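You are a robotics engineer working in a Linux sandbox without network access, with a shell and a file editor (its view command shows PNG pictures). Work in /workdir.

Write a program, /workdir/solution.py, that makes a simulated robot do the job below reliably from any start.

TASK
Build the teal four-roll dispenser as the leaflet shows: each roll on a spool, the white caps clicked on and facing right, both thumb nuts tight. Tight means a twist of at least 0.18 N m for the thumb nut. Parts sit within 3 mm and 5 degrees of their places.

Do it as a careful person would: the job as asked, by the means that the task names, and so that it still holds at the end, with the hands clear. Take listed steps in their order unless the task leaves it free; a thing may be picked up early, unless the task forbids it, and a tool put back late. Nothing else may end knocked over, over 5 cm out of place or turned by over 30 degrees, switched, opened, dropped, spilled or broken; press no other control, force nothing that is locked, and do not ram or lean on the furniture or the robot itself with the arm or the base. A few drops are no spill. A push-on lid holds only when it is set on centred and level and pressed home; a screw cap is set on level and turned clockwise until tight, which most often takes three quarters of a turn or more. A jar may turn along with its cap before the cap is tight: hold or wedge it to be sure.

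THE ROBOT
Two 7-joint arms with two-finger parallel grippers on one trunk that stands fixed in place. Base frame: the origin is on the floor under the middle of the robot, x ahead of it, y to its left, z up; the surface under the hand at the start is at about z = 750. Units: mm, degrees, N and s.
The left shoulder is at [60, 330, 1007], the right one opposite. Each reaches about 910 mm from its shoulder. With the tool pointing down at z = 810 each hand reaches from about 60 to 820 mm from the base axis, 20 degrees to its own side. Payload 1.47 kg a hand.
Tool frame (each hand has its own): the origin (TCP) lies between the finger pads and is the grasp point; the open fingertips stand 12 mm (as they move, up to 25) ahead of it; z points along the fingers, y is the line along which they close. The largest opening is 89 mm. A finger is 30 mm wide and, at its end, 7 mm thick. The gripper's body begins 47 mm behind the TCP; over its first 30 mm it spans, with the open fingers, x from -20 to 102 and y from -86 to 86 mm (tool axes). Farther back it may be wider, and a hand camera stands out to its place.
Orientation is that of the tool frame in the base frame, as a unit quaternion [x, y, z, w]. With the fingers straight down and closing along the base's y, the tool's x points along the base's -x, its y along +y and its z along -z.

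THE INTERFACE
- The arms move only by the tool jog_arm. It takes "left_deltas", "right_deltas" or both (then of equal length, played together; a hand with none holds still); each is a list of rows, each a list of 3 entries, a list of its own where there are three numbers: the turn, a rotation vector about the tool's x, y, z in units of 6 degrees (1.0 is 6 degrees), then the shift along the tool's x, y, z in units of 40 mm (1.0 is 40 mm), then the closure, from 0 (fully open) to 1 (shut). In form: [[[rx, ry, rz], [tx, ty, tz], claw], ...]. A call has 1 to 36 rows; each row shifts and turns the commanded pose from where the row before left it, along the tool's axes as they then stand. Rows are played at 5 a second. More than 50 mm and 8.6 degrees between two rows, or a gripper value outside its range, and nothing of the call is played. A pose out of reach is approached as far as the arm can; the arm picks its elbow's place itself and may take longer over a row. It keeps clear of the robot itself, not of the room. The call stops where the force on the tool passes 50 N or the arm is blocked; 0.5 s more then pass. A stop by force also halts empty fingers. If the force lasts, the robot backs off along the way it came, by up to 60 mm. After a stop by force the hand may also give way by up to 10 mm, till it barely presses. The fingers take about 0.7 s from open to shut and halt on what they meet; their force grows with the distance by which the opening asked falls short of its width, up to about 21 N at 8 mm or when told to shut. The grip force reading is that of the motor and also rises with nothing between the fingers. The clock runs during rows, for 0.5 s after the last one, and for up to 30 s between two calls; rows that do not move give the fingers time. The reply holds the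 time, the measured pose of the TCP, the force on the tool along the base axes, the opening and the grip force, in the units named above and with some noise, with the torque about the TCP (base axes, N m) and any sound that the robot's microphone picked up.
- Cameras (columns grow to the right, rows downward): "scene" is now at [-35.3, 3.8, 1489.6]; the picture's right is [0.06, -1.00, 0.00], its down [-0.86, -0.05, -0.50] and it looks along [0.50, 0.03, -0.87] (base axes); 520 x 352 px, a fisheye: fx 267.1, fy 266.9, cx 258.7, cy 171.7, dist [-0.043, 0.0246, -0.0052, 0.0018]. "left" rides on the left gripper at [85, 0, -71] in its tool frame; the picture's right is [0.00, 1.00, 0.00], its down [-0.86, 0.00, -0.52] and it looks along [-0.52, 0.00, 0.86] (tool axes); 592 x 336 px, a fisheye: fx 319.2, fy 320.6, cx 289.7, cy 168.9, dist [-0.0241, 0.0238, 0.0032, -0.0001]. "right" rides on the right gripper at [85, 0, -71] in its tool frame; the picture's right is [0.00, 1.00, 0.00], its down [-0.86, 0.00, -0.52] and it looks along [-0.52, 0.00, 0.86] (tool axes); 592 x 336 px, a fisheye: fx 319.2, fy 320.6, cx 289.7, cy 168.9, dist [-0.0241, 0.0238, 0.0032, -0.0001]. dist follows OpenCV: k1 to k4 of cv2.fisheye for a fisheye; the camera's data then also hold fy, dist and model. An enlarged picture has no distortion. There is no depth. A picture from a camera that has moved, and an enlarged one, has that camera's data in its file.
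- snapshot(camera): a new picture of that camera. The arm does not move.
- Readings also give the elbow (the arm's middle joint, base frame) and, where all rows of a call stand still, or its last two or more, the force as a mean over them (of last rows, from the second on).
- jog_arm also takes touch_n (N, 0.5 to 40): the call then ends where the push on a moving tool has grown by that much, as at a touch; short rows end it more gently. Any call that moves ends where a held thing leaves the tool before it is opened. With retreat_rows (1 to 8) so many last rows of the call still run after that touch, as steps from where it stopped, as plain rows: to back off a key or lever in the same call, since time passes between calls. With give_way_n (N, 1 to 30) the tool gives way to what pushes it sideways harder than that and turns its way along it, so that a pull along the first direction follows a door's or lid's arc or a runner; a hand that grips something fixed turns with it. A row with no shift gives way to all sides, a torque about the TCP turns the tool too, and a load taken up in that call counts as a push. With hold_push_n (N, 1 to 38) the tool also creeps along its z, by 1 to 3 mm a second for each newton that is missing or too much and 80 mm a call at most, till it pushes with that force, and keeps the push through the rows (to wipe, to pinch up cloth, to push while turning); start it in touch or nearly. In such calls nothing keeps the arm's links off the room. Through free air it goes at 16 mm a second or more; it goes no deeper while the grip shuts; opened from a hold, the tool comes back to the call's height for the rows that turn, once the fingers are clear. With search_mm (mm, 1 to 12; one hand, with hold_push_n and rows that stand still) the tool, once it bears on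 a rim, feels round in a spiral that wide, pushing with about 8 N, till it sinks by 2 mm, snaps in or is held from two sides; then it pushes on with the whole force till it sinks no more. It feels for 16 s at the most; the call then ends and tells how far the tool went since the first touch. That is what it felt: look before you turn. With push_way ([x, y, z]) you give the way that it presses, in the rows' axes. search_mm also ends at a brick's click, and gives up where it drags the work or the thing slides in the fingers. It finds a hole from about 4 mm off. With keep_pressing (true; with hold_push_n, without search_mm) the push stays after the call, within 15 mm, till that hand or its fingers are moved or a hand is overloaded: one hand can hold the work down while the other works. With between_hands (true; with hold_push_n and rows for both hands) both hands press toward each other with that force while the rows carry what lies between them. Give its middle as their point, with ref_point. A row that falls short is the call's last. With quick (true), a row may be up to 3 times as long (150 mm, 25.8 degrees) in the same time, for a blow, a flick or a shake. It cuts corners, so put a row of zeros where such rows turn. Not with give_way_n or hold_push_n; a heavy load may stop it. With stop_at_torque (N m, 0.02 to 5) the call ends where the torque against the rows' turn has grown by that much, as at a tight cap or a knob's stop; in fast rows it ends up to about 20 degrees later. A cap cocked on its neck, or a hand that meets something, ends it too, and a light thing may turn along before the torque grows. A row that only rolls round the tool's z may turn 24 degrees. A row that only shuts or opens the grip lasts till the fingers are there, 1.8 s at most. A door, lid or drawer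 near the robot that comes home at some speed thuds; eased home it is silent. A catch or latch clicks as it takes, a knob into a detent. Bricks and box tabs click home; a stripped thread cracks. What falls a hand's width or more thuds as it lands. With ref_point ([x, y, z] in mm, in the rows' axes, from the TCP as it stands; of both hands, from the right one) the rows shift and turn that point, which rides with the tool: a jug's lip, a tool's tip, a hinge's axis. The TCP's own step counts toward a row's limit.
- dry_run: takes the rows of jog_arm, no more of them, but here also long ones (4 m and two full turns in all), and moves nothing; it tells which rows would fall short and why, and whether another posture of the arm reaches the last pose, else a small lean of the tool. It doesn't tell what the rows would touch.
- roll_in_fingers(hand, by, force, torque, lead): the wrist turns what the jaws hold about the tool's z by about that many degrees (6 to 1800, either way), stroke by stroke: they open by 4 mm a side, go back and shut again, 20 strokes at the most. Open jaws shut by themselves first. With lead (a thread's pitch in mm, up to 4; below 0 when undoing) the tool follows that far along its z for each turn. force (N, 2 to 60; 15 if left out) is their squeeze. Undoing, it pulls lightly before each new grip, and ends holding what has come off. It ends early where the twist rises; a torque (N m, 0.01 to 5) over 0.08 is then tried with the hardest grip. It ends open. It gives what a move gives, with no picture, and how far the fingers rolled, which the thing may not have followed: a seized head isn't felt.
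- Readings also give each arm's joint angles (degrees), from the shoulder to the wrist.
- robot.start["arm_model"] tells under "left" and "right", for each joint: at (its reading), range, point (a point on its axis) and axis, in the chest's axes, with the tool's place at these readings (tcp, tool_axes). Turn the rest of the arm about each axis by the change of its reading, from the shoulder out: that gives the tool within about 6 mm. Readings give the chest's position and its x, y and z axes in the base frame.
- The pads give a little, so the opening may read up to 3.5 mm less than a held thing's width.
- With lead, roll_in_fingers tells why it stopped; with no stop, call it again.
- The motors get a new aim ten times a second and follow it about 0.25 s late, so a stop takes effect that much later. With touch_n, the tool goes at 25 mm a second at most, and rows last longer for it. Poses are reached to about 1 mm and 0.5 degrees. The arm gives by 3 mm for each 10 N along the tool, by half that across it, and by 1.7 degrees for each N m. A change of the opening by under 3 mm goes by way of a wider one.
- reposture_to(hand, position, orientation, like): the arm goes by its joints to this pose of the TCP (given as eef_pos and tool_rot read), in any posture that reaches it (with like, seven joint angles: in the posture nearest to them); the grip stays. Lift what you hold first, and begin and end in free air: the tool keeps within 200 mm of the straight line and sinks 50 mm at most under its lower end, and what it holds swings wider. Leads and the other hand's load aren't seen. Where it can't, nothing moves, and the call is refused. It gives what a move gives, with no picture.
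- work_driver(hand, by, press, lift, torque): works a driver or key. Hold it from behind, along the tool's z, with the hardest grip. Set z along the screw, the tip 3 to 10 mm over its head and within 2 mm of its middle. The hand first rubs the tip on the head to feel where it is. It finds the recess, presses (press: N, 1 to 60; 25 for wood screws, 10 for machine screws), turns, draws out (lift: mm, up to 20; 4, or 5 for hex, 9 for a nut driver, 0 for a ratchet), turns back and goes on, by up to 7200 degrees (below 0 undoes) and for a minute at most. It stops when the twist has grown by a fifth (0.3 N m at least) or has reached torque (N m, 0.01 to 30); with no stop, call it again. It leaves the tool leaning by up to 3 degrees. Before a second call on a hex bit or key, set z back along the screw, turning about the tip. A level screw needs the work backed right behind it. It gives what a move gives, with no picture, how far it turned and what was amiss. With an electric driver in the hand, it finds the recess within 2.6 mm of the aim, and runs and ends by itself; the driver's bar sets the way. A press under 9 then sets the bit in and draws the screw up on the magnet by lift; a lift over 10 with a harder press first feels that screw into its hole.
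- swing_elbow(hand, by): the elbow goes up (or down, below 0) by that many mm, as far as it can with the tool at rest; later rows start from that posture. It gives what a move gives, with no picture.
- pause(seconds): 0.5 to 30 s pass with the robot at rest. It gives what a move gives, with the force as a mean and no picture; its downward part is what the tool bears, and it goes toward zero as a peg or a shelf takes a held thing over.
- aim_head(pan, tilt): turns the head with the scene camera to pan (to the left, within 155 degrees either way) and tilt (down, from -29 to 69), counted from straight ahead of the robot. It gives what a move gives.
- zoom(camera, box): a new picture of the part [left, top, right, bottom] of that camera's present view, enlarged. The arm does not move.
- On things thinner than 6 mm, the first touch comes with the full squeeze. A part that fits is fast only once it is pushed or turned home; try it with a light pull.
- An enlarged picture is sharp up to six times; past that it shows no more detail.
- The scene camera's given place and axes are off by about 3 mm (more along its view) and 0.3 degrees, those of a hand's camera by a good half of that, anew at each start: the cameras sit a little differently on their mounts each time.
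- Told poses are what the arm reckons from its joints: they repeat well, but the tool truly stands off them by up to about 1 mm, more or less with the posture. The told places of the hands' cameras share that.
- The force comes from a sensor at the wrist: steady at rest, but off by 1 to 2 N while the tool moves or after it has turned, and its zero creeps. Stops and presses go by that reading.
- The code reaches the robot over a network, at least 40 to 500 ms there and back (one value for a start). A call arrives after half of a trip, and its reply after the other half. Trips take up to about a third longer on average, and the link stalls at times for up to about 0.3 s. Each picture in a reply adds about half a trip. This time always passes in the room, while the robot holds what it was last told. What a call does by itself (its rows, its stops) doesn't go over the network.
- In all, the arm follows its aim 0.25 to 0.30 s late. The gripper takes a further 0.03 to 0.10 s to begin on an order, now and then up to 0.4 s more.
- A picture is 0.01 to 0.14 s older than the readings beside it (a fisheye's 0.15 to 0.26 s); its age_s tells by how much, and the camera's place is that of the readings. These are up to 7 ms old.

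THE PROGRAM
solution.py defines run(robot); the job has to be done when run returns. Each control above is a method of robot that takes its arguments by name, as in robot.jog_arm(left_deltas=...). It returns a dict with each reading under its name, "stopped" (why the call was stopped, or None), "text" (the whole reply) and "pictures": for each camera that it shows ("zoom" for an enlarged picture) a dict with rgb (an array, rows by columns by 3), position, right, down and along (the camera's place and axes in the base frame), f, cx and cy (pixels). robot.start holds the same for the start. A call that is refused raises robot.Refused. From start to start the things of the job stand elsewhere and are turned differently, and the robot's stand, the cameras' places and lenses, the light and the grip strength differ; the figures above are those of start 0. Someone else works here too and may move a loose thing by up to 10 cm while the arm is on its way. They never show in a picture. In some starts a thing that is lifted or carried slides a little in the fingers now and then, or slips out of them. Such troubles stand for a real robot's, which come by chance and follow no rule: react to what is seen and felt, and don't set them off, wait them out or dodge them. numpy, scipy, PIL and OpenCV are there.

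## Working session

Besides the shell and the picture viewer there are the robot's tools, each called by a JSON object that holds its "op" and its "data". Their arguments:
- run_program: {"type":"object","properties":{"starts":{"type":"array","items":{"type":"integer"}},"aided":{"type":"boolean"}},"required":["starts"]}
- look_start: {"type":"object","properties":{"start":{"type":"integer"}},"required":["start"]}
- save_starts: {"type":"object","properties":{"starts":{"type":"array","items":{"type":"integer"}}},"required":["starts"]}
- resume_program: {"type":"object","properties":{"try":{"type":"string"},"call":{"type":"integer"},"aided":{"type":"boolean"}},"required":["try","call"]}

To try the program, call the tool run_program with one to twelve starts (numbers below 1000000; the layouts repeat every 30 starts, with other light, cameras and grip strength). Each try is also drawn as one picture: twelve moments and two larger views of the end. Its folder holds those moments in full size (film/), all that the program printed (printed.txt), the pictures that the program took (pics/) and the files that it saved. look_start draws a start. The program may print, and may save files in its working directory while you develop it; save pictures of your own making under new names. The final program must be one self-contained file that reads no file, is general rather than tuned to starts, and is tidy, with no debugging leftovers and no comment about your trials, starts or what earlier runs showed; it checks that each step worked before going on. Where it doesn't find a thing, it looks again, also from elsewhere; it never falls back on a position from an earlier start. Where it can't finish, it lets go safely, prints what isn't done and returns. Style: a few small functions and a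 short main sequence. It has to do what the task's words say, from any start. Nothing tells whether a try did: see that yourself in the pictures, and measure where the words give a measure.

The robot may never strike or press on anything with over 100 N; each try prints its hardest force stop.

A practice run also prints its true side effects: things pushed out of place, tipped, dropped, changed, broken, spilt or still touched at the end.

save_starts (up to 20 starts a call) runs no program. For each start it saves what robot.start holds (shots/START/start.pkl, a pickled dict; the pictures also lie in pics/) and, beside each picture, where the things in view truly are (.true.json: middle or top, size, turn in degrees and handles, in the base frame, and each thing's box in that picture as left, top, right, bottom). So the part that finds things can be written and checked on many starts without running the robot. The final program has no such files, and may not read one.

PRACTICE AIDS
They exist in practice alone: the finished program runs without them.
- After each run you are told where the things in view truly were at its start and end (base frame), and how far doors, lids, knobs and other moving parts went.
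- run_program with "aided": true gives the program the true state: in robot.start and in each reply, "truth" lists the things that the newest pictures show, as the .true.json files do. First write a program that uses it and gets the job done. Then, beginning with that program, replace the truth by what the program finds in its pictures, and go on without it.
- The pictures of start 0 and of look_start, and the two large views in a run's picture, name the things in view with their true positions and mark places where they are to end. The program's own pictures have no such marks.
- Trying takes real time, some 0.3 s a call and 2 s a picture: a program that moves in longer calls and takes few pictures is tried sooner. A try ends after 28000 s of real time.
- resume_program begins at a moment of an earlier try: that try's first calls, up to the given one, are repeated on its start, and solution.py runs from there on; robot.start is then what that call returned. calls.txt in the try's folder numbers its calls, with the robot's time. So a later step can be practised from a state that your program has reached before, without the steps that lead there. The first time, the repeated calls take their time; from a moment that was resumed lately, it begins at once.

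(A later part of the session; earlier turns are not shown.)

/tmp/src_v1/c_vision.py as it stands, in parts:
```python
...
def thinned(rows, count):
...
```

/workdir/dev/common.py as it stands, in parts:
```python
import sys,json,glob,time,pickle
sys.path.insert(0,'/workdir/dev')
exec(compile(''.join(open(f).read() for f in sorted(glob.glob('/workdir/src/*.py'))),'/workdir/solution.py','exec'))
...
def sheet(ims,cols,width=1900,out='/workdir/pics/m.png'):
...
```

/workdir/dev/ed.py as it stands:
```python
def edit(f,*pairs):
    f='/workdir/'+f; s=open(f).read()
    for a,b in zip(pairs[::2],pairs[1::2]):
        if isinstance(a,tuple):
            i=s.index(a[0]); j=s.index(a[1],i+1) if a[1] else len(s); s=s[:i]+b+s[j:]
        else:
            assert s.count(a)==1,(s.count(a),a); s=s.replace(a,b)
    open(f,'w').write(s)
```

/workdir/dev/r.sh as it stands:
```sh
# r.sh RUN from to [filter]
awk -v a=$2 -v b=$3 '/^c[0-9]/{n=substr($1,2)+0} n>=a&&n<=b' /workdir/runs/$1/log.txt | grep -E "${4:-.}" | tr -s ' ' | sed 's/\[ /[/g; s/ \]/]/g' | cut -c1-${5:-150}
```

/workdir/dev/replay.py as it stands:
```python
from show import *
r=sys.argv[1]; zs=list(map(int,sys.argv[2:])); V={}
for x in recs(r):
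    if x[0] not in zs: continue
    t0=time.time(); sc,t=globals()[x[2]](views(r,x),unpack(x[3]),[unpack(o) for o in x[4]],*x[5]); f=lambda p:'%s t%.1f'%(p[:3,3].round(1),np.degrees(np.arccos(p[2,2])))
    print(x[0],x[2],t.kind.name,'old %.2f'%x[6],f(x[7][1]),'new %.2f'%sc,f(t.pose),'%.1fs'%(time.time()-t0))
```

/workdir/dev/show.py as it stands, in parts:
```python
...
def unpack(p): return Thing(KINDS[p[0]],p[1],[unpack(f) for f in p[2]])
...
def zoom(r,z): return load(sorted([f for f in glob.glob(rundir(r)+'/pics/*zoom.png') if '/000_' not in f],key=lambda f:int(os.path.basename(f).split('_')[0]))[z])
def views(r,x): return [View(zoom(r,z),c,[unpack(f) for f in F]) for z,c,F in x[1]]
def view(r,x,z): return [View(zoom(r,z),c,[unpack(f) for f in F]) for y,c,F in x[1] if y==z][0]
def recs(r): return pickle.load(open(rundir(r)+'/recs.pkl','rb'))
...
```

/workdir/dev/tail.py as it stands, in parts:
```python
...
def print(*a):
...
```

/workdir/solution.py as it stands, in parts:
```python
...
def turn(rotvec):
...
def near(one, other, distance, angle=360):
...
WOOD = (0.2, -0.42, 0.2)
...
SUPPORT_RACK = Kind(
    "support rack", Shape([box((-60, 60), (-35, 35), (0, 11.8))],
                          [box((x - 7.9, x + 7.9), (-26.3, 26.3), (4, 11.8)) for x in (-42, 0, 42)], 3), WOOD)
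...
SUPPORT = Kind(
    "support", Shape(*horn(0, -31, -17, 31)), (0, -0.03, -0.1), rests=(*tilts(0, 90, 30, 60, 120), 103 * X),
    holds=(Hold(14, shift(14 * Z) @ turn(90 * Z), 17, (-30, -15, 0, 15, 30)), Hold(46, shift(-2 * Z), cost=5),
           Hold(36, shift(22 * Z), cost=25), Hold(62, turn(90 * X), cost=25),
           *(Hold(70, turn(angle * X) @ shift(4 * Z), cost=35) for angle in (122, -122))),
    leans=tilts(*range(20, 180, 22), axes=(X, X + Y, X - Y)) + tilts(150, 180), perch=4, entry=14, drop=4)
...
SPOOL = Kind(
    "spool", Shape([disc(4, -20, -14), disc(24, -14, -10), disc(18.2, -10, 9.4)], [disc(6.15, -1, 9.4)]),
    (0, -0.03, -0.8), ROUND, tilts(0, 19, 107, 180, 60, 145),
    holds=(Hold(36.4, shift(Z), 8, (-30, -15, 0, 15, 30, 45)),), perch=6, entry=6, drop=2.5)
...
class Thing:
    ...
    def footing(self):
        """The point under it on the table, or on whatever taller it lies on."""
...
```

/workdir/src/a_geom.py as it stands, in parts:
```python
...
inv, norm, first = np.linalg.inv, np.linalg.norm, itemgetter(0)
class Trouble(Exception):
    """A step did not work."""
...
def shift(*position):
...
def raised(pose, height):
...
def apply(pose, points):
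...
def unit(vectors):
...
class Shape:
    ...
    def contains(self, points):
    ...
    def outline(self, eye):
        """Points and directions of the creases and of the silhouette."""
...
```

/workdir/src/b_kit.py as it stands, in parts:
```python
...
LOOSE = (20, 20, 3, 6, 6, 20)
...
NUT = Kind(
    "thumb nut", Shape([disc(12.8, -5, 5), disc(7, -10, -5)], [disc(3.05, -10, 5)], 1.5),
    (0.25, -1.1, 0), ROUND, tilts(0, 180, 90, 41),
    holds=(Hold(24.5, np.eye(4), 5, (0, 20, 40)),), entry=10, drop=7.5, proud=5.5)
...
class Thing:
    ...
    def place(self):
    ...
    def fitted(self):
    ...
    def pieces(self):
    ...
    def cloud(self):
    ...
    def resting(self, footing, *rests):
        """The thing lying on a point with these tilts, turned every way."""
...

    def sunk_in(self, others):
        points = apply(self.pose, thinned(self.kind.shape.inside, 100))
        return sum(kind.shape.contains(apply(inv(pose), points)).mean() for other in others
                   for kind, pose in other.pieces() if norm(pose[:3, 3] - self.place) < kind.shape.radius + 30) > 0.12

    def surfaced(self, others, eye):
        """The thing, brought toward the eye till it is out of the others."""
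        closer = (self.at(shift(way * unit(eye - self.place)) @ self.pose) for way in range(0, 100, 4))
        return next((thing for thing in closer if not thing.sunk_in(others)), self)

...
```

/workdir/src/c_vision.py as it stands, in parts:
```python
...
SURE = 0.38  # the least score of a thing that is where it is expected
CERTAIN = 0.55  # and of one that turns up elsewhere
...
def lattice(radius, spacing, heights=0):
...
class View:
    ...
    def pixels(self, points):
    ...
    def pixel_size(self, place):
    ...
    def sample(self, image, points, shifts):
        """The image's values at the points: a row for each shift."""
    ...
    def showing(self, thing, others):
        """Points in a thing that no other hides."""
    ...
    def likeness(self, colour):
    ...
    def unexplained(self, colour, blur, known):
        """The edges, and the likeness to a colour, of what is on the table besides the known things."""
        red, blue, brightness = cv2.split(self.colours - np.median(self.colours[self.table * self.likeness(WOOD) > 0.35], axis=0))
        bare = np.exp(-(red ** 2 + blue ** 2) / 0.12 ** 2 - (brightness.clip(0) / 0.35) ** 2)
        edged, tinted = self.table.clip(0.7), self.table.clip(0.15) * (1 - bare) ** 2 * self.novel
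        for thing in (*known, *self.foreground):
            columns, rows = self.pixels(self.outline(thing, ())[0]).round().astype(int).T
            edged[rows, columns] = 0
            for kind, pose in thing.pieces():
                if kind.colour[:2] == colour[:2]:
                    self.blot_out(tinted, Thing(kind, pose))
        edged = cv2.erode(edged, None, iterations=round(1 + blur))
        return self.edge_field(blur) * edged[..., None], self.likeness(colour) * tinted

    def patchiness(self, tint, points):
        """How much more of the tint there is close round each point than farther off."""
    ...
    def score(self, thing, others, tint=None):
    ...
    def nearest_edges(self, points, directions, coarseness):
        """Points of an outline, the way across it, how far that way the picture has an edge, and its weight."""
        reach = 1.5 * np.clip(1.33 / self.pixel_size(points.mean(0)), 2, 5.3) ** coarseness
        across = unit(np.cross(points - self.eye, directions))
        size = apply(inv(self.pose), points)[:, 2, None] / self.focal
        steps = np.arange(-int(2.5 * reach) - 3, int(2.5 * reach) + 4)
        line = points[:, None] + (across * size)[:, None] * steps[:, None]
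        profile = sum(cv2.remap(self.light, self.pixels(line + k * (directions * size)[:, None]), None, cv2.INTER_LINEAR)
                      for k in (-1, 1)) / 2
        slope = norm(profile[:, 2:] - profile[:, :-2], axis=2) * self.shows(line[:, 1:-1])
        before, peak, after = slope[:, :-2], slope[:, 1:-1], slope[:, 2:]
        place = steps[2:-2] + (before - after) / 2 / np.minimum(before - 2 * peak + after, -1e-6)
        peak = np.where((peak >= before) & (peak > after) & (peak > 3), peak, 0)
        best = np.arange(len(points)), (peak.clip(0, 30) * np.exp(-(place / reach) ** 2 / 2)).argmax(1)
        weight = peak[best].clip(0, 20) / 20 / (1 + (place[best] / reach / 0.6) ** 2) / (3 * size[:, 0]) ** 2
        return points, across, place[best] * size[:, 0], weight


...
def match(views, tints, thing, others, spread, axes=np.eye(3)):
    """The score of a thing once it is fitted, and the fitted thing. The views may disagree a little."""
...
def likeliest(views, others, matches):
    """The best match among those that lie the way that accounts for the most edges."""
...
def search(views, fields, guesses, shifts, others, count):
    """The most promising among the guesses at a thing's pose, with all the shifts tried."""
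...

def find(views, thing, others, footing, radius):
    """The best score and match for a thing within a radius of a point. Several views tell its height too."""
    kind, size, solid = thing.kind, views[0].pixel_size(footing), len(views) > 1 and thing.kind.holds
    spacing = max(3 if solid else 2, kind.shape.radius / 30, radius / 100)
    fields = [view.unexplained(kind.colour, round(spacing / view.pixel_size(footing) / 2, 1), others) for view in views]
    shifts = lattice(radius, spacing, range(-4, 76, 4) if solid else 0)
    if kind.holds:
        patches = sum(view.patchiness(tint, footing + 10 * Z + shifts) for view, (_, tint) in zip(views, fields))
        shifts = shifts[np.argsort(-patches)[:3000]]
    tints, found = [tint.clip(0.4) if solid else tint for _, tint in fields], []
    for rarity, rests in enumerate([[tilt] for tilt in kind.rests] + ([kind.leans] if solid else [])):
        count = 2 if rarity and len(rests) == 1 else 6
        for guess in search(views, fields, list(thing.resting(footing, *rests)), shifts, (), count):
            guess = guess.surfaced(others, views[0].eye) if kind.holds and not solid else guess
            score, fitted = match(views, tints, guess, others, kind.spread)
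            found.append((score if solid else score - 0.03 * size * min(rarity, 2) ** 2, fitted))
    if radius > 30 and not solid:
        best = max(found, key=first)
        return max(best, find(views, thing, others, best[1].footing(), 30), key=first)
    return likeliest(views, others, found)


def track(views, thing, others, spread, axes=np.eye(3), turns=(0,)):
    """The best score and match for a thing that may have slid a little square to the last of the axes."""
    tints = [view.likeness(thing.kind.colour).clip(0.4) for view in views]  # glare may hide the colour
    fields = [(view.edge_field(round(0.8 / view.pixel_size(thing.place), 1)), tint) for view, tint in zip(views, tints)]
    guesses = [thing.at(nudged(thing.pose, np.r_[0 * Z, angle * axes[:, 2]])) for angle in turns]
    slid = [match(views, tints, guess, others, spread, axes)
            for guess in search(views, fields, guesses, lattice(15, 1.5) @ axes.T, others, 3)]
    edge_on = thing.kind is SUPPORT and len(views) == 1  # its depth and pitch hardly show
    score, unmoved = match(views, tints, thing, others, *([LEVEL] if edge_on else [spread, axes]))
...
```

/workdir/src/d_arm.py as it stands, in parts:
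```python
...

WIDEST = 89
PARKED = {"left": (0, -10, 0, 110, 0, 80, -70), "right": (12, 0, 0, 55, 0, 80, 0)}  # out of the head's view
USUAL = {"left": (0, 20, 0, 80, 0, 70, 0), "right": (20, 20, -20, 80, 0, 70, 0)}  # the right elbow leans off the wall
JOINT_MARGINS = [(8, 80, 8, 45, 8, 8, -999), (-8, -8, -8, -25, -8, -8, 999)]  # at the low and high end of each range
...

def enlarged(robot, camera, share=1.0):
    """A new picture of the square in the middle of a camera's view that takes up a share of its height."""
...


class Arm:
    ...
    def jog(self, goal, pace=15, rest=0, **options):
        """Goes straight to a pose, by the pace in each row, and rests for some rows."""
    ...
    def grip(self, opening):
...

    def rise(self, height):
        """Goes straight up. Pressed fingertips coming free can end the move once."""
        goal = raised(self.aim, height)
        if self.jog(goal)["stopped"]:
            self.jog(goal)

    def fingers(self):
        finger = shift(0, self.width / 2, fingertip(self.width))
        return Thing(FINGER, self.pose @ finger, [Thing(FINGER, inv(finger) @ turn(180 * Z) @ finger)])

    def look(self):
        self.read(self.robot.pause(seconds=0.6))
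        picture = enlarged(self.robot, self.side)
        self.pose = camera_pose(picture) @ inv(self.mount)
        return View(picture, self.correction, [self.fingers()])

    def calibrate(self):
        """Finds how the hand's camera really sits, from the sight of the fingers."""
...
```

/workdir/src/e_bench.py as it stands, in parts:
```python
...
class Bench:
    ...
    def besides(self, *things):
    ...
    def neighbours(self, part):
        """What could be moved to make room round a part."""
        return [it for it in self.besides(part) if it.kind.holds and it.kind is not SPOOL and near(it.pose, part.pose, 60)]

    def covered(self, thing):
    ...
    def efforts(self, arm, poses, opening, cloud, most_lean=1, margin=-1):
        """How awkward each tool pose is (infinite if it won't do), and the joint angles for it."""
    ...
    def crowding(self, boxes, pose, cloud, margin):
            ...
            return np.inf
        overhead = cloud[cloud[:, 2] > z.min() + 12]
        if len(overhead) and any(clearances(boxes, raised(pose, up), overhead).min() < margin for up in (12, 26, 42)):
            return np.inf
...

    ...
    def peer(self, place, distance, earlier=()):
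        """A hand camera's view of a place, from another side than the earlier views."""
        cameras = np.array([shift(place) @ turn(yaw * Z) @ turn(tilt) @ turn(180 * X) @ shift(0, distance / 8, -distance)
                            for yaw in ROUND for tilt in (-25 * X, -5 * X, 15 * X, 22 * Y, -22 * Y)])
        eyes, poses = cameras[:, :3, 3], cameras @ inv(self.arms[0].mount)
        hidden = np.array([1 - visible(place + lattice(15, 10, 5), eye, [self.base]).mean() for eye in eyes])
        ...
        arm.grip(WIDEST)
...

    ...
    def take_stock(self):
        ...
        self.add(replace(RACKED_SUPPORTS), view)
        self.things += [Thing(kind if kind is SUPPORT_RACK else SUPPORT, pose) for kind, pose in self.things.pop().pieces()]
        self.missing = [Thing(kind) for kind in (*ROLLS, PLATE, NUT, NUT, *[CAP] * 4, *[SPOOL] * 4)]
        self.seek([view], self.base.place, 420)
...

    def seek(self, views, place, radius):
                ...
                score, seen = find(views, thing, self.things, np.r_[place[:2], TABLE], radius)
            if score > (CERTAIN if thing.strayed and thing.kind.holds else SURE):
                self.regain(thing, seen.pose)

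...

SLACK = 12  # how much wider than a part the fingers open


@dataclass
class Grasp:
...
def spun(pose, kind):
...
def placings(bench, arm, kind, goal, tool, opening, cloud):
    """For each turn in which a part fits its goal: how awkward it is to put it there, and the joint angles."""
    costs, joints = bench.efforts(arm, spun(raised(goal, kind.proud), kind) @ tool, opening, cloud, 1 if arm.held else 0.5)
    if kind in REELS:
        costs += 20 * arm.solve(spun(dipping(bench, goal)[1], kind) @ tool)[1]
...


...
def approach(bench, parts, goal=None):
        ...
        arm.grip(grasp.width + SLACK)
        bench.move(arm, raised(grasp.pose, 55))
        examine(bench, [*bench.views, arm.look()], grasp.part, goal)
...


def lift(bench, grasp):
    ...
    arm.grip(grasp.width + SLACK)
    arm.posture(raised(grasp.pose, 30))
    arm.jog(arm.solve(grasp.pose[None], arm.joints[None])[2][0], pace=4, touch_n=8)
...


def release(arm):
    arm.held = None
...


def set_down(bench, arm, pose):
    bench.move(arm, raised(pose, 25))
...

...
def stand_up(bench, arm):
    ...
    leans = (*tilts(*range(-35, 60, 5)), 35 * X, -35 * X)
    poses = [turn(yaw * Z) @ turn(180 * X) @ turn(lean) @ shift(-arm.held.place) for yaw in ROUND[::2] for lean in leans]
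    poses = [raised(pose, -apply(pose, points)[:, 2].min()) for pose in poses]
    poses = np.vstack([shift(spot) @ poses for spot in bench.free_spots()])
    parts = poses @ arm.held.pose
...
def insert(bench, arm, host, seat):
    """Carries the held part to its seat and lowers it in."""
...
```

```bash
cd /workdir && sh dev/r.sh 040_start26 655 890 . 135
```

```text
c656 z86 SEEK thumb nut 0.71 [568 -157 775] t179 
c656 z86 plan 76.3 left thumb nut [568.2 -159.7 798.3] z [0. -0.3 -1.] cam [-0. 1. -0.3] w 24.5 RESCUE
c661 z87 see thumb nut 0.78 [568.7 -156.8 774.1] t178.8 moved [0.3 0. -0.7] 
c661 z87 plan 76.1 left thumb nut [569.5 -159.3 797.7] z [0. -0.3 -1.] cam [-0.2 0.9 -0.3] w 24.5 RESCUE
c663 z87 jog_ touch_n=8 [569.6 -159.6 798.] F [0. -0.1 0.2] w 36.8
c674 z87 jog_ touch_n=4 [412. -33.6 778.6] F [-0.1 -0.1 -0.4] w 24.0
thumb nut 1: the thumb nut had to be set down first
c695 z90 SEEK thumb nut 0.33 [429 -39 751] t177 MISSING thumb nut
c705 z92 SEEK thumb nut 0.35 [429 -37 756] t159 MISSING thumb nut
c705 z92 PEER [568.7 -156.8 768.9] 320
c718 z95 SEEK thumb nut 0.25 [703 -51 782] t3 MISSING thumb nut
c718 z95 PEER [534.8 -178.7 750.] 320
c724 z96 repo [487.2 -233.6 922.1] F [0.5 -0.4 0.] w 88.8 SHORT of [484.7 -235.2 920.5]
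c731 z98 SEEK thumb nut 0.83 [470 -291 756] t5 
c731 z98 plan 34.4 left thumb nut [468.7 -290.1 775.4] z [0.1 -0.1 -1.] cam [0. 1. -0.1] w 24.5 
c738 z99 see thumb nut 0.92 [469.1 -290.8 759.3] t1.3 moved [-0.8 0.5 3.7] 
c738 z99 plan 29.4 left thumb nut [468.8 -290.5 779.2] z [0. -0. -1.] cam [0.3 1. -0.] w 24.5 
c740 z99 jog_ touch_n=8 [468.7 -290.4 779.] F [0. 0.1 0.] w 36.0
c743 z99 repo [470. -291.2 868.6] F [-0.2 -0.2 0.1] w 24.0 SHORT of [469.6 -290.2 865.1]
c748 z100 see thumb nut 0.89 [605.1 -109. 854.5] t2.1 moved [0.1 -0. 0.6] 
c748 z100 see base 0.66 [535.4 -209.5 749.4] t0.2 moved [0.7 -0.8 -0.5] 
c748 z100 target [604.9 -109.2 838.]
c750 z100 jog_ touch_n=4 [604.8 -109.1 844.] F [-0.4 0.2 0.1] w 24.0 row 11: touch
c754 z101 see base 0.73 [535.8 -209.4 749.3] t0.2 moved [0.4 0.1 -0.2] 
c754 z101 see thumb nut 0.94 [605.9 -110.1 823.] t1.1 moved [0.6 -0.7 4.5] 
c756 z102 see base 0.76 [535.8 -209.5 749.2] t0.1 moved [0. -0.1 -0.1] 
c756 z102 see thumb nut 0.94 [605.5 -109.5 824.3] t0.7 moved [-0.4 0.6 1.2] 
c756 z102 STEP thumb nut 2 t=1454 cpu=556
c761 z103 weak thumb nut 0.04 [469.8 -291.5 759.8]
c772 z105 SEEK thumb nut 0.75 [606 -110 826] t0 
c772 z105 plan 16.8 left thumb nut [605.9 -110.3 845.5] z [-0. -0. -1.] cam [0.4 -0.9 -0.] w 24.5 
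c777 z106 see thumb nut 0.90 [605.1 -110.1 825.4] t1.2 moved [-0.7 0.2 -0.1] 
c777 z106 plan 16.4 left thumb nut [605.5 -110.3 845.3] z [-0. 0. -1.] cam [0.4 -0.9 -0.] w 24.5 
c779 z106 jog_ touch_n=8 [605.6 -110.1 846.1] F [0.2 0.3 0.3] w 36.4
c782 z106 repo [566.9 -121.5 873.8] F [2.5 1.9 -8.1] w 24.4 SHORT of [564.4 -123.9 874.2]
c783 z106 repo [526.4 -126.8 884.3] F [0. -0.1 -1.3] w 0.0 stopped: the held thing left the tool SHORT of [526.2 -123.6 875.9]
thumb nut 2: it slipped out of the fingers
c801 z109 SEEK thumb nut 0.83 [531 -118 825] t8 
c801 z109 weak base -0.02 [535.8 -209.5 749.2]
c818 z111 SEEK base 0.61 [479 -227 751] t0 
c818 z111 plan 18.8 left thumb nut [532.6 -115.7 844.6] z [-0.1 -0.1 -1.] cam [-0.1 -1. 0.1] w 24.5 
c830 z112 see thumb nut 0.77 [530.8 -118.6 826.4] t0.8 moved [-0.2 -0.9 1.5] 
c830 z112 plan 17.0 left thumb nut [531.1 -118.6 846.3] z [-0. 0. -1.] cam [0.1 -1. -0.] w 24.5 
c832 z112 jog_ touch_n=8 [531.4 -118. 847.5] F [0.1 -0.1 0.] w 36.4
c835 z112 repo [526.6 -118.7 871.4] F [-1.8 -2.1 -11.2] w 24.4 SHORT of [528.7 -118.9 878.8]
c836 z112 repo [473.5 -132. 884.2] F [12.8 3.2 -0.2] w 46.0 SHORT of [461. -137. 878.8]
thumb nut 2: it tipped over in the fingers
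c837 z112 repo [461.2 -137.1 879.] F [0. 0.2 0.1] w 0.0 stopped: the held thing left the tool SHORT of [510.4 -149.1 888.8]
thumb nut 2: it slipped out of the fingers
c853 z115 SEEK thumb nut 0.86 [505 -121 824] t3 
c853 z115 weak base 0.08 [478.6 -227.4 751.]
c863 z117 SEEK base 0.46 [466 -235 750] t1 
c863 z117 plan 20.9 left thumb nut [505.5 -120.2 843.7] z [-0. -0. -1.] cam [-1. -0. 0.] w 24.5 
c870 z118 see thumb nut 0.83 [505.2 -119.9 824.3] t0.8 moved [0.5 0.9 0.4] 
c870 z118 plan 19.1 left thumb nut [505.1 -120.1 844.2] z [0. 0. -1.] cam [0.7 -0.7 -0.] w 24.5 
c873 z119 see thumb nut 0.82 [505.6 -120.7 824.5] t0.6 moved [0.4 -0.8 0.2] 
c873 z119 plan 18.2 left thumb nut [505.5 -120.9 844.4] z [0. 0. -1.] cam [-0.5 -0.8 -0.] w 24.5 
c876 z120 see thumb nut 0.72 [504.9 -120.5 824.8] t0.9 moved [-0.6 0.2 0.3] 
c876 z120 plan 18.0 left thumb nut [504.8 -120.8 844.7] z [0. 0. -1.] cam [1. 0. 0.] w 24.5 
c879 z121 see thumb nut 0.81 [505.8 -120.4 824.1] t0.9 moved [0.8 0.1 -0.8] 
c879 z121 plan 18.2 left thumb nut [506. -120.6 844.] z [-0. 0. -1.] cam [1. 0.3 -0.] w 24.5 
c881 z121 jog_ touch_n=8 [505.5 -120.6 843.6] F [-0.1 0. 0.4] w 36.0
c884 z121 repo [500.6 -122. 871.5] F [-1.7 -2. -11.2] w 24.0 SHORT of [502.6 -121.2 877.4]
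c885 z121 repo [435.6 -149.1 880.2] F [1.2 0.5 0.2] w 0.0 stopped: the held thing left the tool SHORT of [438.3 -145.1 877.4]
thumb nut 2: it slipped out of the fingers
```

```bash
cd /workdir && python dev/show.py 040_start26 89 90 44 45 68 123; sh dev/r.sh 040_start26 340 450 . 135; sh dev/r.sh 040_start26 530 610 . 135
```

```text
c354 z44 SEEK support 0.67 [753 -222 786] t22 
c354 z44 plan 26.7 right support [744.2 -222.1 805.9] z [0.4 -0. -0.9] cam [-0. -1. 0.] w 14 
c359 z45 see support 0.68 [752.2 -222.6 785.2] t22.6 moved [-0.3 -0.2 -0.4] ERR [0.2 -0.6 0.2] t22
c359 z45 plan 27.7 right support [743.7 -222.2 805.4] z [0.4 -0. -0.9] cam [-0. -1. 0.] w 14 
c360 z45 repo [744.3 -221.9 841.4] F [-2.5 -0.7 6.7] w 26.4 SHORT of [743.7 -222.2 835.4]
c361 z45 jog_ touch_n=8 [746.1 -222.5 825.8] F [-0.3 0.2 3.] w 27.6 row 7: touch
support 3: the fingers met something on their way down
c386 z47 repo [745.9 -212.4 1057.4] F [1.2 -0.2 0.3] w 88.8 SHORT of [746.4 -211.8 1054.]
c389 z48 SEEK support 0.72 [753 -222 784] t22 
c389 z48 plan 29.9 right support [744.7 -221.9 804.] z [0.4 -0. -0.9] cam [0. 1. -0.] w 14 
c395 z49 see support 0.73 [753.2 -222.1 783.6] t22.3 moved [0.4 -0.1 0.] ERR [1.2 -0.1 -1.4] t22
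c395 z49 plan 27.7 right support [744.9 -222.1 804.] z [0.4 -0. -0.9] cam [0. 1. -0.] w 14 
c396 z49 repo [746.1 -222.1 840.7] F [-2.5 -0.4 6.9] w 26.8 SHORT of [744.9 -222.1 834.]
c397 z49 jog_ touch_n=8 [748.8 -222.5 827.5] F [0.1 0.1 3.] w 27.6 row 7: touch
support 3: the fingers met something on their way down
c414 z51 repo [703.6 -56.3 966.1] F [-0.3 0.1 0.8] w 88.8 SHORT of [702.8 -58.7 964.1]
c422 z51 repo [751.4 -212.7 1057.3] F [0.6 1.3 -0.1] w 88.8 SHORT of [751.9 -213.1 1053.5]
c425 z52 SEEK support 0.75 [754 -222 785] t12 
c425 z52 weak support 0.32 [754.5 -221.9 785.1]
c425 z52 plan 29.4 right support [749.8 -222. 806.5] z [0.2 0. -1.] cam [0. -1. -0.] w 14 
c430 z53 see support 0.76 [755. -222.1 785.] t15.1 moved [0.6 -0.2 -0.] ERR [0. -0.1 0.] t15
c430 z53 plan 31.9 right support [749.3 -222.1 806.2] z [0.3 -0. -1.] cam [-0. 1. -0.] w 14 
c433 z54 see support 0.78 [755.7 -222.3 784.2] t15.3 moved [0.6 -0.2 -0.9] ERR [0.7 -0.3 -0.8] t15
c433 z54 plan 30.9 right support [749. -227.4 808.6] z [0.3 -0.3 -0.9] cam [0.1 1. -0.3] w 14 
c434 z54 repo [749.4 -226.7 842.1] F [-0.7 0.8 3.3] w 25.6 SHORT of [749. -227.4 838.6]
c435 z54 jog_ touch_n=8 [749.6 -227.3 839.8] F [-0.3 0. 0.1] w 25.6 row 2: touch
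support 3: the fingers met something on their way down
c534 z68 SEEK tear plate 0.84 [537 -51 764] t7 
c534 z68 plan inf
c543 z70 see tear plate 0.85 [537.2 -50.7 763.7] t6.8 moved [0.6 0.1 -0.3] ERR [0.2 -0.7 -0.3] t0
c543 z70 plan inf
c543 z70 plan inf
tear plate: there is no way to grip it
c547 z71 plan inf
c557 z73 see tear plate 0.85 [536.6 -50.6 763.8] t2.8 moved [-0.6 0.2 0.1] ERR [-0.4 -0.6 -0.2] t0
c557 z73 plan 44.3 left tear plate [625.9 -45.3 782.6] z [-0.3 0. -1.] cam [-1. -0.1 0.3] w 24 RESCUE
c562 z74 see tear plate 0.85 [536.6 -50.6 763.8] t2.7 moved [0. -0. -0.] ERR [-0.4 -0.6 -0.2] t0
c562 z74 plan 43.7 left tear plate [625.9 -45.3 782.6] z [-0.3 0. -1.] cam [1. 0.1 -0.3] w 24 RESCUE
c565 z75 see tear plate 0.83 [537. -51.3 763.4] t3.2 moved [0.4 -0.7 -0.4] ERR [0. -1.3 -0.6] t0
c565 z75 plan 46.4 left tear plate [626.3 -46.2 781.9] z [-0.3 0. -1.] cam [1. 0.1 -0.3] w 24 RESCUE
c566 z75 repo [627.4 -46.5 814.7] F [0.2 2.2 0.2] w 36.4 SHORT of [626.3 -46.2 811.9]
c567 z75 jog_ touch_n=8 [627.1 -45.9 782.] F [0.1 0. 0.1] w 36.4
c577 z75 jog_ touch_n=4 [300.4 -57.9 803.7] F [0. 0. -0.2] w 24.0
tear plate: the tear plate had to be set down first
c595 z78 SEEK tear plate 0.87 [386 -59 768] t11 
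c595 z78 plan 23.3 left tear plate [389. -57.1 785.4] z [-0.2 -0.1 -1.] cam [-1. -0. 0.2] w 24 
c600 z79 see tear plate 0.84 [386.2 -57.9 766.1] t9.0 moved [-0. 0.9 -1.7] ERR [0.2 0.1 -0.9] t9
c600 z79 plan 23.1 left tear plate [389. -58.4 783.8] z [-0.2 0. -1.] cam [-1. -0. 0.2] w 24 
c602 z79 jog_ touch_n=8 [389.4 -57.9 783.1] F [0.1 0.1 0.2] w 35.6
```

View /workdir/pics/m.png

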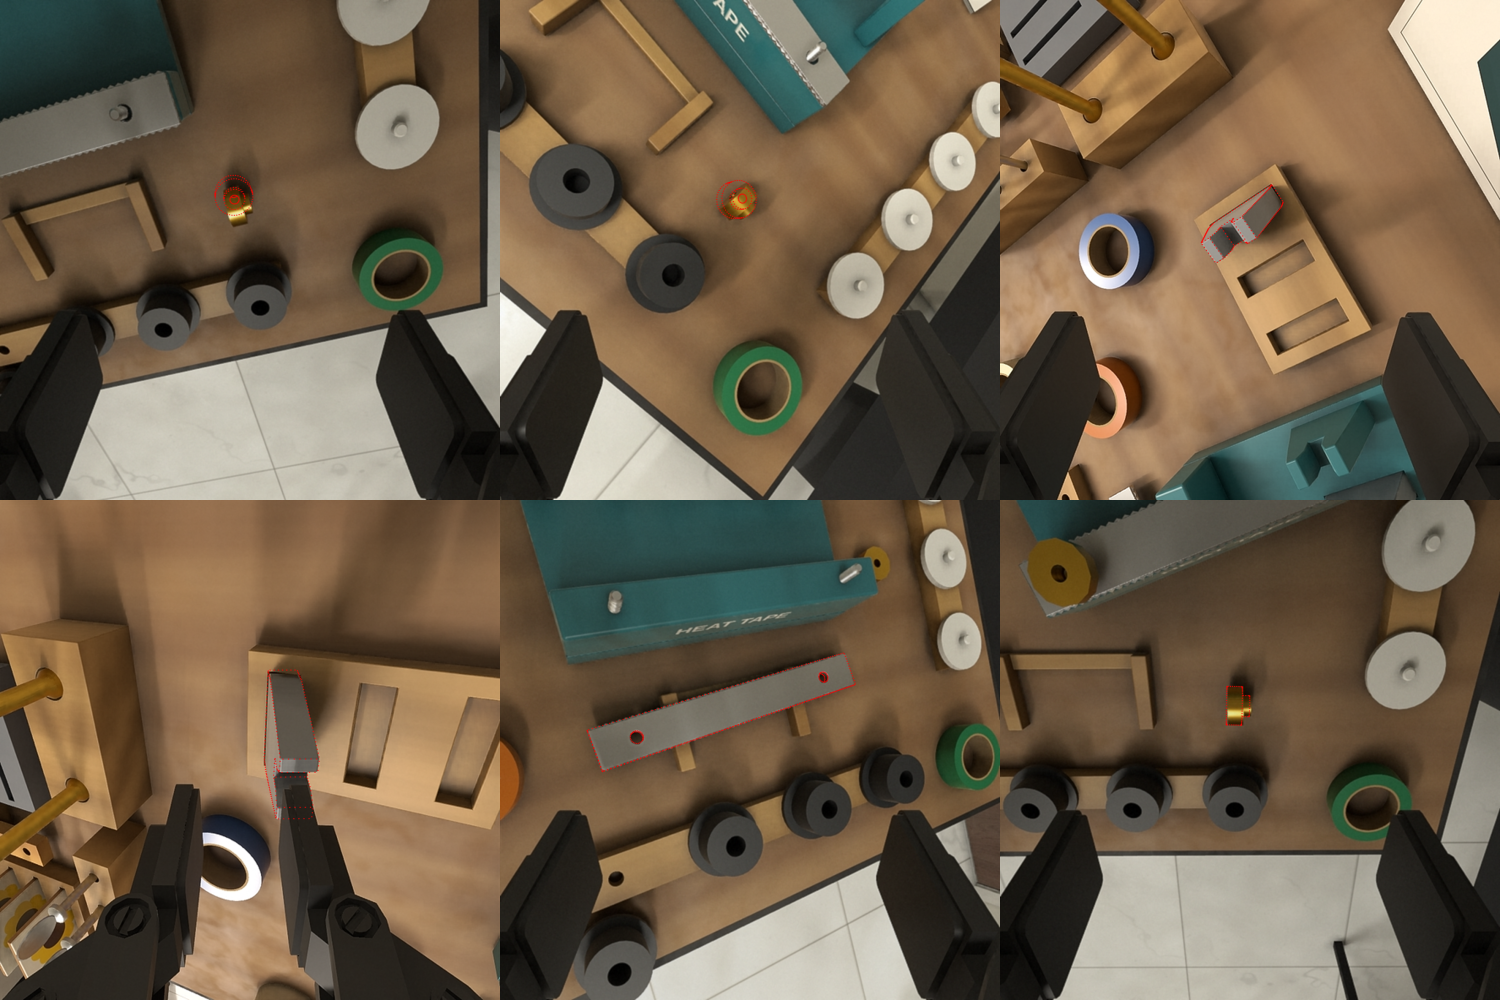

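```bash
cd /workdir && cat > /tmp/e7.py <<'E'
import sys; sys.path.insert(0,'/workdir/dev')
from ed import edit
edit('src/d_arm.py',
'''def enlarged(''','''def backed(pose, distance):
    """A tool pose drawn back as nearly upward as the fingers can slide off a part."""
    side = pose[:3, 1]
    return shift(distance * unit(Z - side[2] * side)) @ pose


def enlarged(''',
('    def rise(','    def fingers('),
'''    def rise(self, height):
        """Draws the hand up. Pressed fingertips coming free can cut that short; so does a part that is stuck."""
        goal = backed(self.aim, height)
        for _ in range(3):
            reply = self.jog(goal, touch_n=6) if self.held else self.jog(goal)
            if self.held and reply[f"{self.side}_force"][2] < -6:
                self.release()
                raise Trouble("it is stuck")
            if not reply["stopped"]:
                break

    def release(self):
        self.held = None
        self.grip(self.width + SLACK - 2)
        self.rise(50)

''','WIDEST = 89\n','WIDEST = 89\nSLACK = 12  # how much wider than a part the fingers open\n')
edit('src/e_bench.py','SLACK = 12  # how much wider than a part the fingers open\n\n\n','',
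('def release(','def set_down('),'',
'raised(pose, up), overhead','backed(pose, up), overhead','raised(grasp.pose, 55)','backed(grasp.pose, 55)','raised(grasp.pose, 30)','backed(grasp.pose, 30)')
edit('src/b_kit.py',
('    def sunk_in(','    def surfaced('),
'''    def overlap(self, others):
        """The share of it that lies inside the others."""
        points = apply(self.pose, thinned(self.kind.shape.inside, 100))
        return sum(kind.shape.contains(apply(inv(pose), points)).mean() for other in others
                   for kind, pose in other.pieces() if norm(pose[:3, 3] - self.place) < kind.shape.radius + 30)

''','if not thing.sunk_in(others))','if thing.overlap(others) < 0.12)')
edit('src/c_vision.py',
'''            found.append((score if solid else score - 0.03 * size * min(rarity, 2) ** 2, fitted))
''','''            doubt = max(fitted.overlap(others) - 0.25, 0) if solid else 0.03 * size * min(rarity, 2) ** 2
            found.append((score - doubt, fitted))
''')
E
python /tmp/e7.py; sed -i 's/\brelease(arm)/arm.release()/' src/e_bench.py src/f_job.py; cat > /tmp/t.py <<'E'
import sys; sys.path.insert(0,'/workdir/dev')
from show import *
r='040_start26'; R=recs(r); true=unpack([x for x in R if x[0]==124][-1][7])
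for z in (90,92,124):
    x=[x for x in R if x[0]==z][-1]; V=views(r,x); O=[unpack(o) for o in x[4]]
    T=[v.unexplained(NUT.colour,1,O)[1] for v in V]
    s,t=match(V,[t.clip(.4) for t in T],true,O,LOOSE); print(z,x[6],x[5],s,t.place,t.pose[:3,2],[v.score(t,O,T[0]*0+1) for v in V],[v.sample(k,v.showing(t,O),np.zeros((1,3))).mean() for v,k in zip(V,T)],[np.median(v.sample(v.colours,v.showing(t,O),np.zeros((1,3)))[0],0) for v in V],V[0].pixel_size(t.place))
E
python /tmp/t.py; python dev/replay.py 040_start26 98 105
```

```text
90 0.33005285 (array([426.47, -34.87, 750.  ]), 60) 0.5569539 [429.25 -34.88 760.89] [ 1.   -0.02  0.01] [np.float32(0.25353095), np.float32(0.5432229)] [np.float32(0.5149527), np.float32(0.8065527)] [array([ 0.3 , -1.29, -0.1 ], dtype=float32), array([ 0.31, -1.13,  0.01], dtype=float32)] 0.5677391485043237
92 0.35174623 (array([426.47, -34.87, 750.  ]), 60) 0.5227126 [429.39 -34.61 761.72] [ 1.   -0.02  0.02] [np.float32(0.40408117), np.float32(0.5199426)] [np.float32(0.53255826), np.float32(0.80649513)] [array([ 0.29, -1.28, -0.11], dtype=float32), array([ 0.31, -1.13,  0.01], dtype=float32)] 0.5681562868134925
124 0.593835 (array([426.5, -35. , 750. ]), 60) 0.58107185 [429.73 -34.04 760.99] [ 1.   -0.02  0.02] [np.float32(0.4559109), np.float32(0.5496063)] [np.float32(0.49488366), np.float32(0.66910815)] [array([ 0.26, -1.26, -0.09], dtype=float32), array([ 0.3 , -1.13,  0.14], dtype=float32)] 0.5678321398531272
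98 find thumb nut old 0.83 [ 470.  -291.3  755.6] t5.1 new 0.41 [ 470.  -291.3  755.6] t5.1 4.0s
105 find thumb nut old 0.75 [ 605.8 -110.3  825.6] t0.3 new 0.68 [ 605.8 -110.3  825.6] t0.3 3.5s
```

```bash
cd /workdir && cat > /tmp/t.py <<'E'
import sys; sys.path.insert(0,'/workdir/dev')
from show import *
for d in sorted(glob.glob('/workdir/runs/03[589]*')+glob.glob('/workdir/runs/040*')):
    r=d.split('/')[-1]; R=[x for x in recs(r) if x[2]=='find' and len(x[1])>1 and x[6]>.55]
    print(r,len(R),*['z%d %s %.2f'%(x[0],x[3][0],o) for x in R for o in [unpack(x[7]).overlap([unpack(o) for o in x[4]])] if o>.06])
r='040_start26'; x=[x for x in recs(r) if x[0]==125][0]; t=unpack(x[7]); print(x[6],t.place); ims=[]
for (z,_,_),v in zip(x[1],views(r,x)):
    u=v.pixels(t.cloud()); c=(u.min(0)+u.max(0))/2; h=(u.max(0)-u.min(0)).max()*.7; s=310/h
    M=np.array([[s,0,310-s*c[0]],[0,s,310-s*c[1]]]); im=cv2.warpAffine(zoom(r,z)['rgb'],M,(620,620),flags=cv2.INTER_CUBIC)
    for w in v.pixels(t.outline(v.eye)[0]): cv2.circle(im,tuple(((w@M[:,:2].T+M[:,2])*16).astype(int).tolist()),30,(0,0,255),-1,cv2.LINE_AA,4)
    ims.append(im)
sheet(ims,3,1200)
E
python /tmp/t.py
```

```text
035_start11 6
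035_start25 33 z75 cap 0.09 z75 thumb nut 0.10 z154 blue roll 0.08 z175 spool 0.40 z183 blue roll 0.08
038_start11 15 z31 spool 0.19 z38 spool 0.20
038_start14 11 z34 spool 0.25
039_start1 17
039_start16 8 z45 support 0.09
040_start1 11
040_start26 22 z52 support 0.09 z98 thumb nut 0.67 z105 thumb nut 0.32
0.65159374 [429.3  -34.26 761.64]
```

View /workdir/pics/m.png

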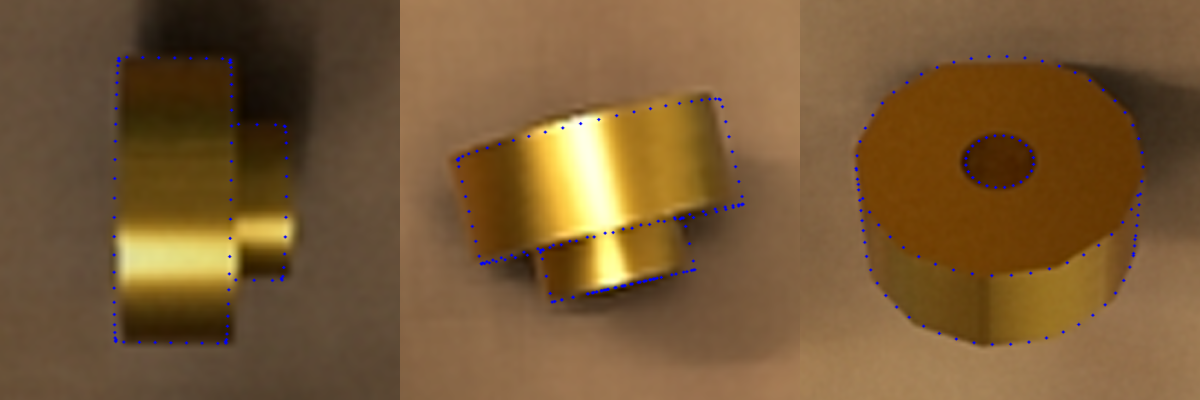

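```bash
cd /workdir && cat > /tmp/e8.py <<'E'
import sys; sys.path.insert(0,'/workdir/dev')
from ed import edit
edit('src/c_vision.py','doubt = max(fitted.overlap(others) - 0.25, 0)','doubt = max(2 * fitted.overlap(others) - 0.3, 0)',
'count = 2 if rarity and len(rests) == 1 else 6','count = 6 if not rarity or len(rests) > 1 or solid and kind is NUT else 2')
edit('src/e_bench.py','(CERTAIN if thing.strayed and thing.kind.holds else SURE)','(CERTAIN - min(self.setbacks, 5) / 50 if thing.strayed and thing.kind.holds else SURE)')
E
python /tmp/e8.py; python dev/replay.py 040_start26 90 92 98 105 124; cat > /tmp/t.py <<'E'
import sys; sys.path.insert(0,'/workdir/dev')
from show import *
r='040_start26'; R=recs(r); true=unpack([x for x in R if x[0]==124][-1][7])
for z in (90,92):
    x=[x for x in R if x[0]==z][-1]; V=views(r,x); O=[unpack(o) for o in x[4]]; footing=x[5][0]
    for sp,bl in ((3,2.6),(3,1.5),(2,1.8),(2,1)):
        F=[v.unexplained(NUT.colour,bl,O) for v in V]; S=lattice(60,sp,range(-4,76,4))
        S=S[np.argsort(-sum(v.patchiness(t,footing+10*Z+S) for v,(_,t) in zip(V,F)))[:3000]]
        print(z,sp,bl,*[(g.place.round().astype(int).tolist(),int(np.degrees(np.arctan2(*g.pose[1::-1,2])))) for g in search(V,F,list(true.resting(footing,90*Y)),S,(),5)])
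E
python /tmp/t.py
```

```text
90 find thumb nut old 0.33 [428.9 -38.9 750.6] t176.6 new 0.33 [428.9 -38.9 750.6] t176.6 4.9s
92 find thumb nut old 0.35 [428.9 -37.3 756.3] t159.2 new 0.35 [428.9 -37.3 756.3] t159.2 4.5s
98 find thumb nut old 0.83 [ 470.  -291.3  755.6] t5.1 new 0.51 [ 466.3 -290.2  771.4] t34.0 3.4s
105 find thumb nut old 0.75 [ 605.8 -110.3  825.6] t0.3 new 0.41 [ 605.8 -110.3  825.6] t0.3 3.4s
124 find thumb nut old 0.59 [429.7 -34.  760.9] t89.5 new 0.59 [429.7 -34.  760.9] t89.5 3.7s
90 3 2.6 ([426, -38, 763], 59) ([426, -38, 767], -120) ([429, -32, 779], 59) ([429, -32, 783], -90) ([435, -23, 791], 0)
90 3 1.5 ([429, -35, 763], 0) ([429, -32, 759], 180) ([429, -35, 767], 90) ([429, -32, 759], -90) ([429, -32, 779], -90)
90 2 1.8 ([428, -35, 763], 0) ([428, -35, 771], -90) ([428, -33, 759], 180) ([428, -37, 771], 0) ([430, -33, 763], -90)
90 2 1 ([428, -35, 763], 0) ([428, -33, 759], 180) ([428, -37, 771], 0) ([430, -33, 763], -90) ([430, -33, 771], 90)
92 3 2.6 ([426, -38, 763], 59) ([426, -35, 771], -90) ([429, -32, 763], 180) ([429, -32, 779], 59) ([435, -23, 791], 0)
92 3 1.5 ([429, -35, 763], 0) ([429, -35, 763], 180) ([426, -41, 771], -90) ([426, -38, 759], 90) ([429, -32, 759], -90)
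92 2 1.8 ([428, -35, 763], 0) ([428, -35, 771], -90) ([430, -33, 763], 180) ([430, -33, 763], -90) ([424, -41, 759], 59)
92 2 1 ([428, -35, 763], 0) ([428, -33, 759], 180) ([430, -33, 763], -90) ([428, -35, 771], -90) ([428, -37, 763], 90)
```

```bash
cd /workdir && cat > /tmp/e9.py <<'E'
import sys; sys.path.insert(0,'/workdir/dev')
from ed import edit
edit('src/c_vision.py',
('def find(','def track('),
'''def find(views, thing, others, footing, radius):
    """The best score and match for a thing within a radius of a point. Several views tell its height too."""
    kind, size = thing.kind, views[0].pixel_size(footing)
    solid = len(views) > 1 and bool(kind.holds)
    shiny = solid and kind is NUT  # its highlights call for sharp edges and the right colour
    spacing = max(3 if solid else 2, kind.shape.radius / 30, radius / 100)
    fields = [view.unexplained(kind.colour, round(spacing / size / (3.5 if shiny else 2), 1), others) for view in views]
    tints, found = [tint.clip(0.4) if solid and not shiny else tint for _, tint in fields], []
    shifts = lattice(radius, spacing, range(-4, 76, 4) if solid else 0)
    if kind.holds:
        patches = sum(view.patchiness(tint, footing + 10 * Z + shifts) for view, (_, tint) in zip(views, fields))
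        shifts = shifts[np.argsort(-patches)[:3000]]
    for rarity, rests in enumerate([[tilt] for tilt in kind.rests] + ([kind.leans] if solid else [])):
        count = 2 if rarity and len(rests) == 1 else 6
        for guess in search(views, fields, list(thing.resting(footing, *rests)), shifts, (), count):
            guess = guess.surfaced(others, views[0].eye) if kind.holds and not solid else guess
            score, fitted = match(views, tints, guess, others, kind.spread)
            doubt = max(2 * fitted.overlap(others) - 0.3, 0) if solid else 0.03 * size * min(rarity, 2) ** 2
            found.append((score - doubt, fitted))
    if radius > 30 and not solid:
        best = max(found, key=first)
        return max(best, find(views, thing, others, best[1].footing(), 30), key=first)
    return likeliest(views, others, found)


''')
E
python /tmp/e9.py; python dev/replay.py 040_start26 86 90 92 98 105 124 128; python dev/replay.py 040_start1 66 75; cat src/*.py > solution.py; awk 'length>120{print FILENAME": "FNR": "length}' src/*.py; python -m pyflakes solution.py
```

```text
86 find thumb nut old 0.71 [ 568.4 -156.8  774.8] t179.1 new 0.62 [ 568.4 -156.8  774.8] t179.1 3.2s
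90 find thumb nut old 0.33 [428.9 -38.9 750.6] t176.6 new 0.54 [429.3 -34.9 760.9] t89.4 3.2s
92 find thumb nut old 0.35 [428.9 -37.3 756.3] t159.2 new 0.51 [429.4 -34.6 761.7] t89.0 3.8s
98 find thumb nut old 0.83 [ 470.  -291.3  755.6] t5.1 new 0.16 [ 470.4 -343.1  763.9] t168.0 2.7s
105 find thumb nut old 0.75 [ 605.8 -110.3  825.6] t0.3 new 0.11 [700.9 -74.6 791.6] t76.4 3.2s
124 find thumb nut old 0.59 [429.7 -34.  760.9] t89.5 new 0.58 [429.7 -34.  760.9] t89.5 2.9s
128 find thumb nut old 0.92 [ 641.2 -135.   760.2] t1.3 new 0.92 [ 641.2 -135.   760.2] t1.3 2.6s
66 find thumb nut old 0.86 [495.  -73.5 779.7] t0.6 new 0.85 [495.  -73.5 779.7] t0.6 3.0s
75 find thumb nut old 0.80 [411.8  35.8 758.5] t0.8 new 0.58 [411.8  35.8 758.5] t0.8 2.7s
src/c_vision.py: 97: 130
src/c_vision.py: 139: 121
src/e_bench.py: 32: 123
src/e_bench.py: 107: 121
src/e_bench.py: 165: 124
src/e_bench.py: 250: 123
src/e_bench.py: 346: 121
python3.13: No module named pyflakes
```

```bash
cd /workdir && cat > /tmp/e10.py <<'E'
import sys; sys.path.insert(0,'/workdir/dev')
from ed import edit
edit('src/c_vision.py',
'''        red, blue, brightness = cv2.split(self.colours - np.median(self.colours[self.table * self.likeness(WOOD) > 0.35], axis=0))
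''','''        wood = np.median(self.colours[self.table * self.likeness(WOOD) > 0.35], axis=0)
        red, blue, brightness = cv2.split(self.colours - wood)
''',
'''        profile = sum(cv2.remap(self.light, self.pixels(line + k * (directions * size)[:, None]), None, cv2.INTER_LINEAR)
                      for k in (-1, 1)) / 2
''','''        profile = sum(cv2.remap(self.light, self.pixels(line + aside[:, None]), None, cv2.INTER_LINEAR)
                      for aside in (directions * size, -directions * size)) / 2
''')
edit('src/e_bench.py',
'''        return [it for it in self.besides(part) if it.kind.holds and it.kind is not SPOOL and near(it.pose, part.pose, 60)]
''','''        return [thing for thing in self.besides(part)
                if thing.kind.holds and thing.kind is not SPOOL and near(thing.pose, part.pose, 60)]
''',
('        cameras = np.array([shift(place)','        eyes, poses = '),
'''        camera = turn(180 * X) @ shift(0, distance / 8, -distance)
        cameras = np.array([shift(place) @ turn(yaw * Z) @ turn(tilt) @ camera
                            for yaw in ROUND for tilt in (-25 * X, -5 * X, 15 * X, 22 * Y, -22 * Y)])
''',
'''        self.things += [Thing(kind if kind is SUPPORT_RACK else SUPPORT, pose) for kind, pose in self.things.pop().pieces()]
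''','''        self.things[-1:] = Thing(SUPPORT, self.things[-1].pose), *self.things[-1].fitted()
''',
'''    costs, joints = bench.efforts(arm, spun(raised(goal, kind.proud), kind) @ tool, opening, cloud, 1 if arm.held else 0.5)
''','''    poses = spun(raised(goal, kind.proud), kind) @ tool
    costs, joints = bench.efforts(arm, poses, opening, cloud, most_lean=1 if arm.held else 0.5)
''',
'''    poses = [turn(yaw * Z) @ turn(180 * X) @ turn(lean) @ shift(-arm.held.place) for yaw in ROUND[::2] for lean in leans]
''','''    poses = [turn(yaw * Z) @ turn(180 * X) @ turn(lean) @ shift(-arm.held.place)
             for yaw in ROUND[::2] for lean in leans]
''')
E
python /tmp/e10.py; cat src/*.py > solution.py; python -m py_compile solution.py; mkdir -p finals; cp solution.py finals/v1.py
```

```text
(no output)
```

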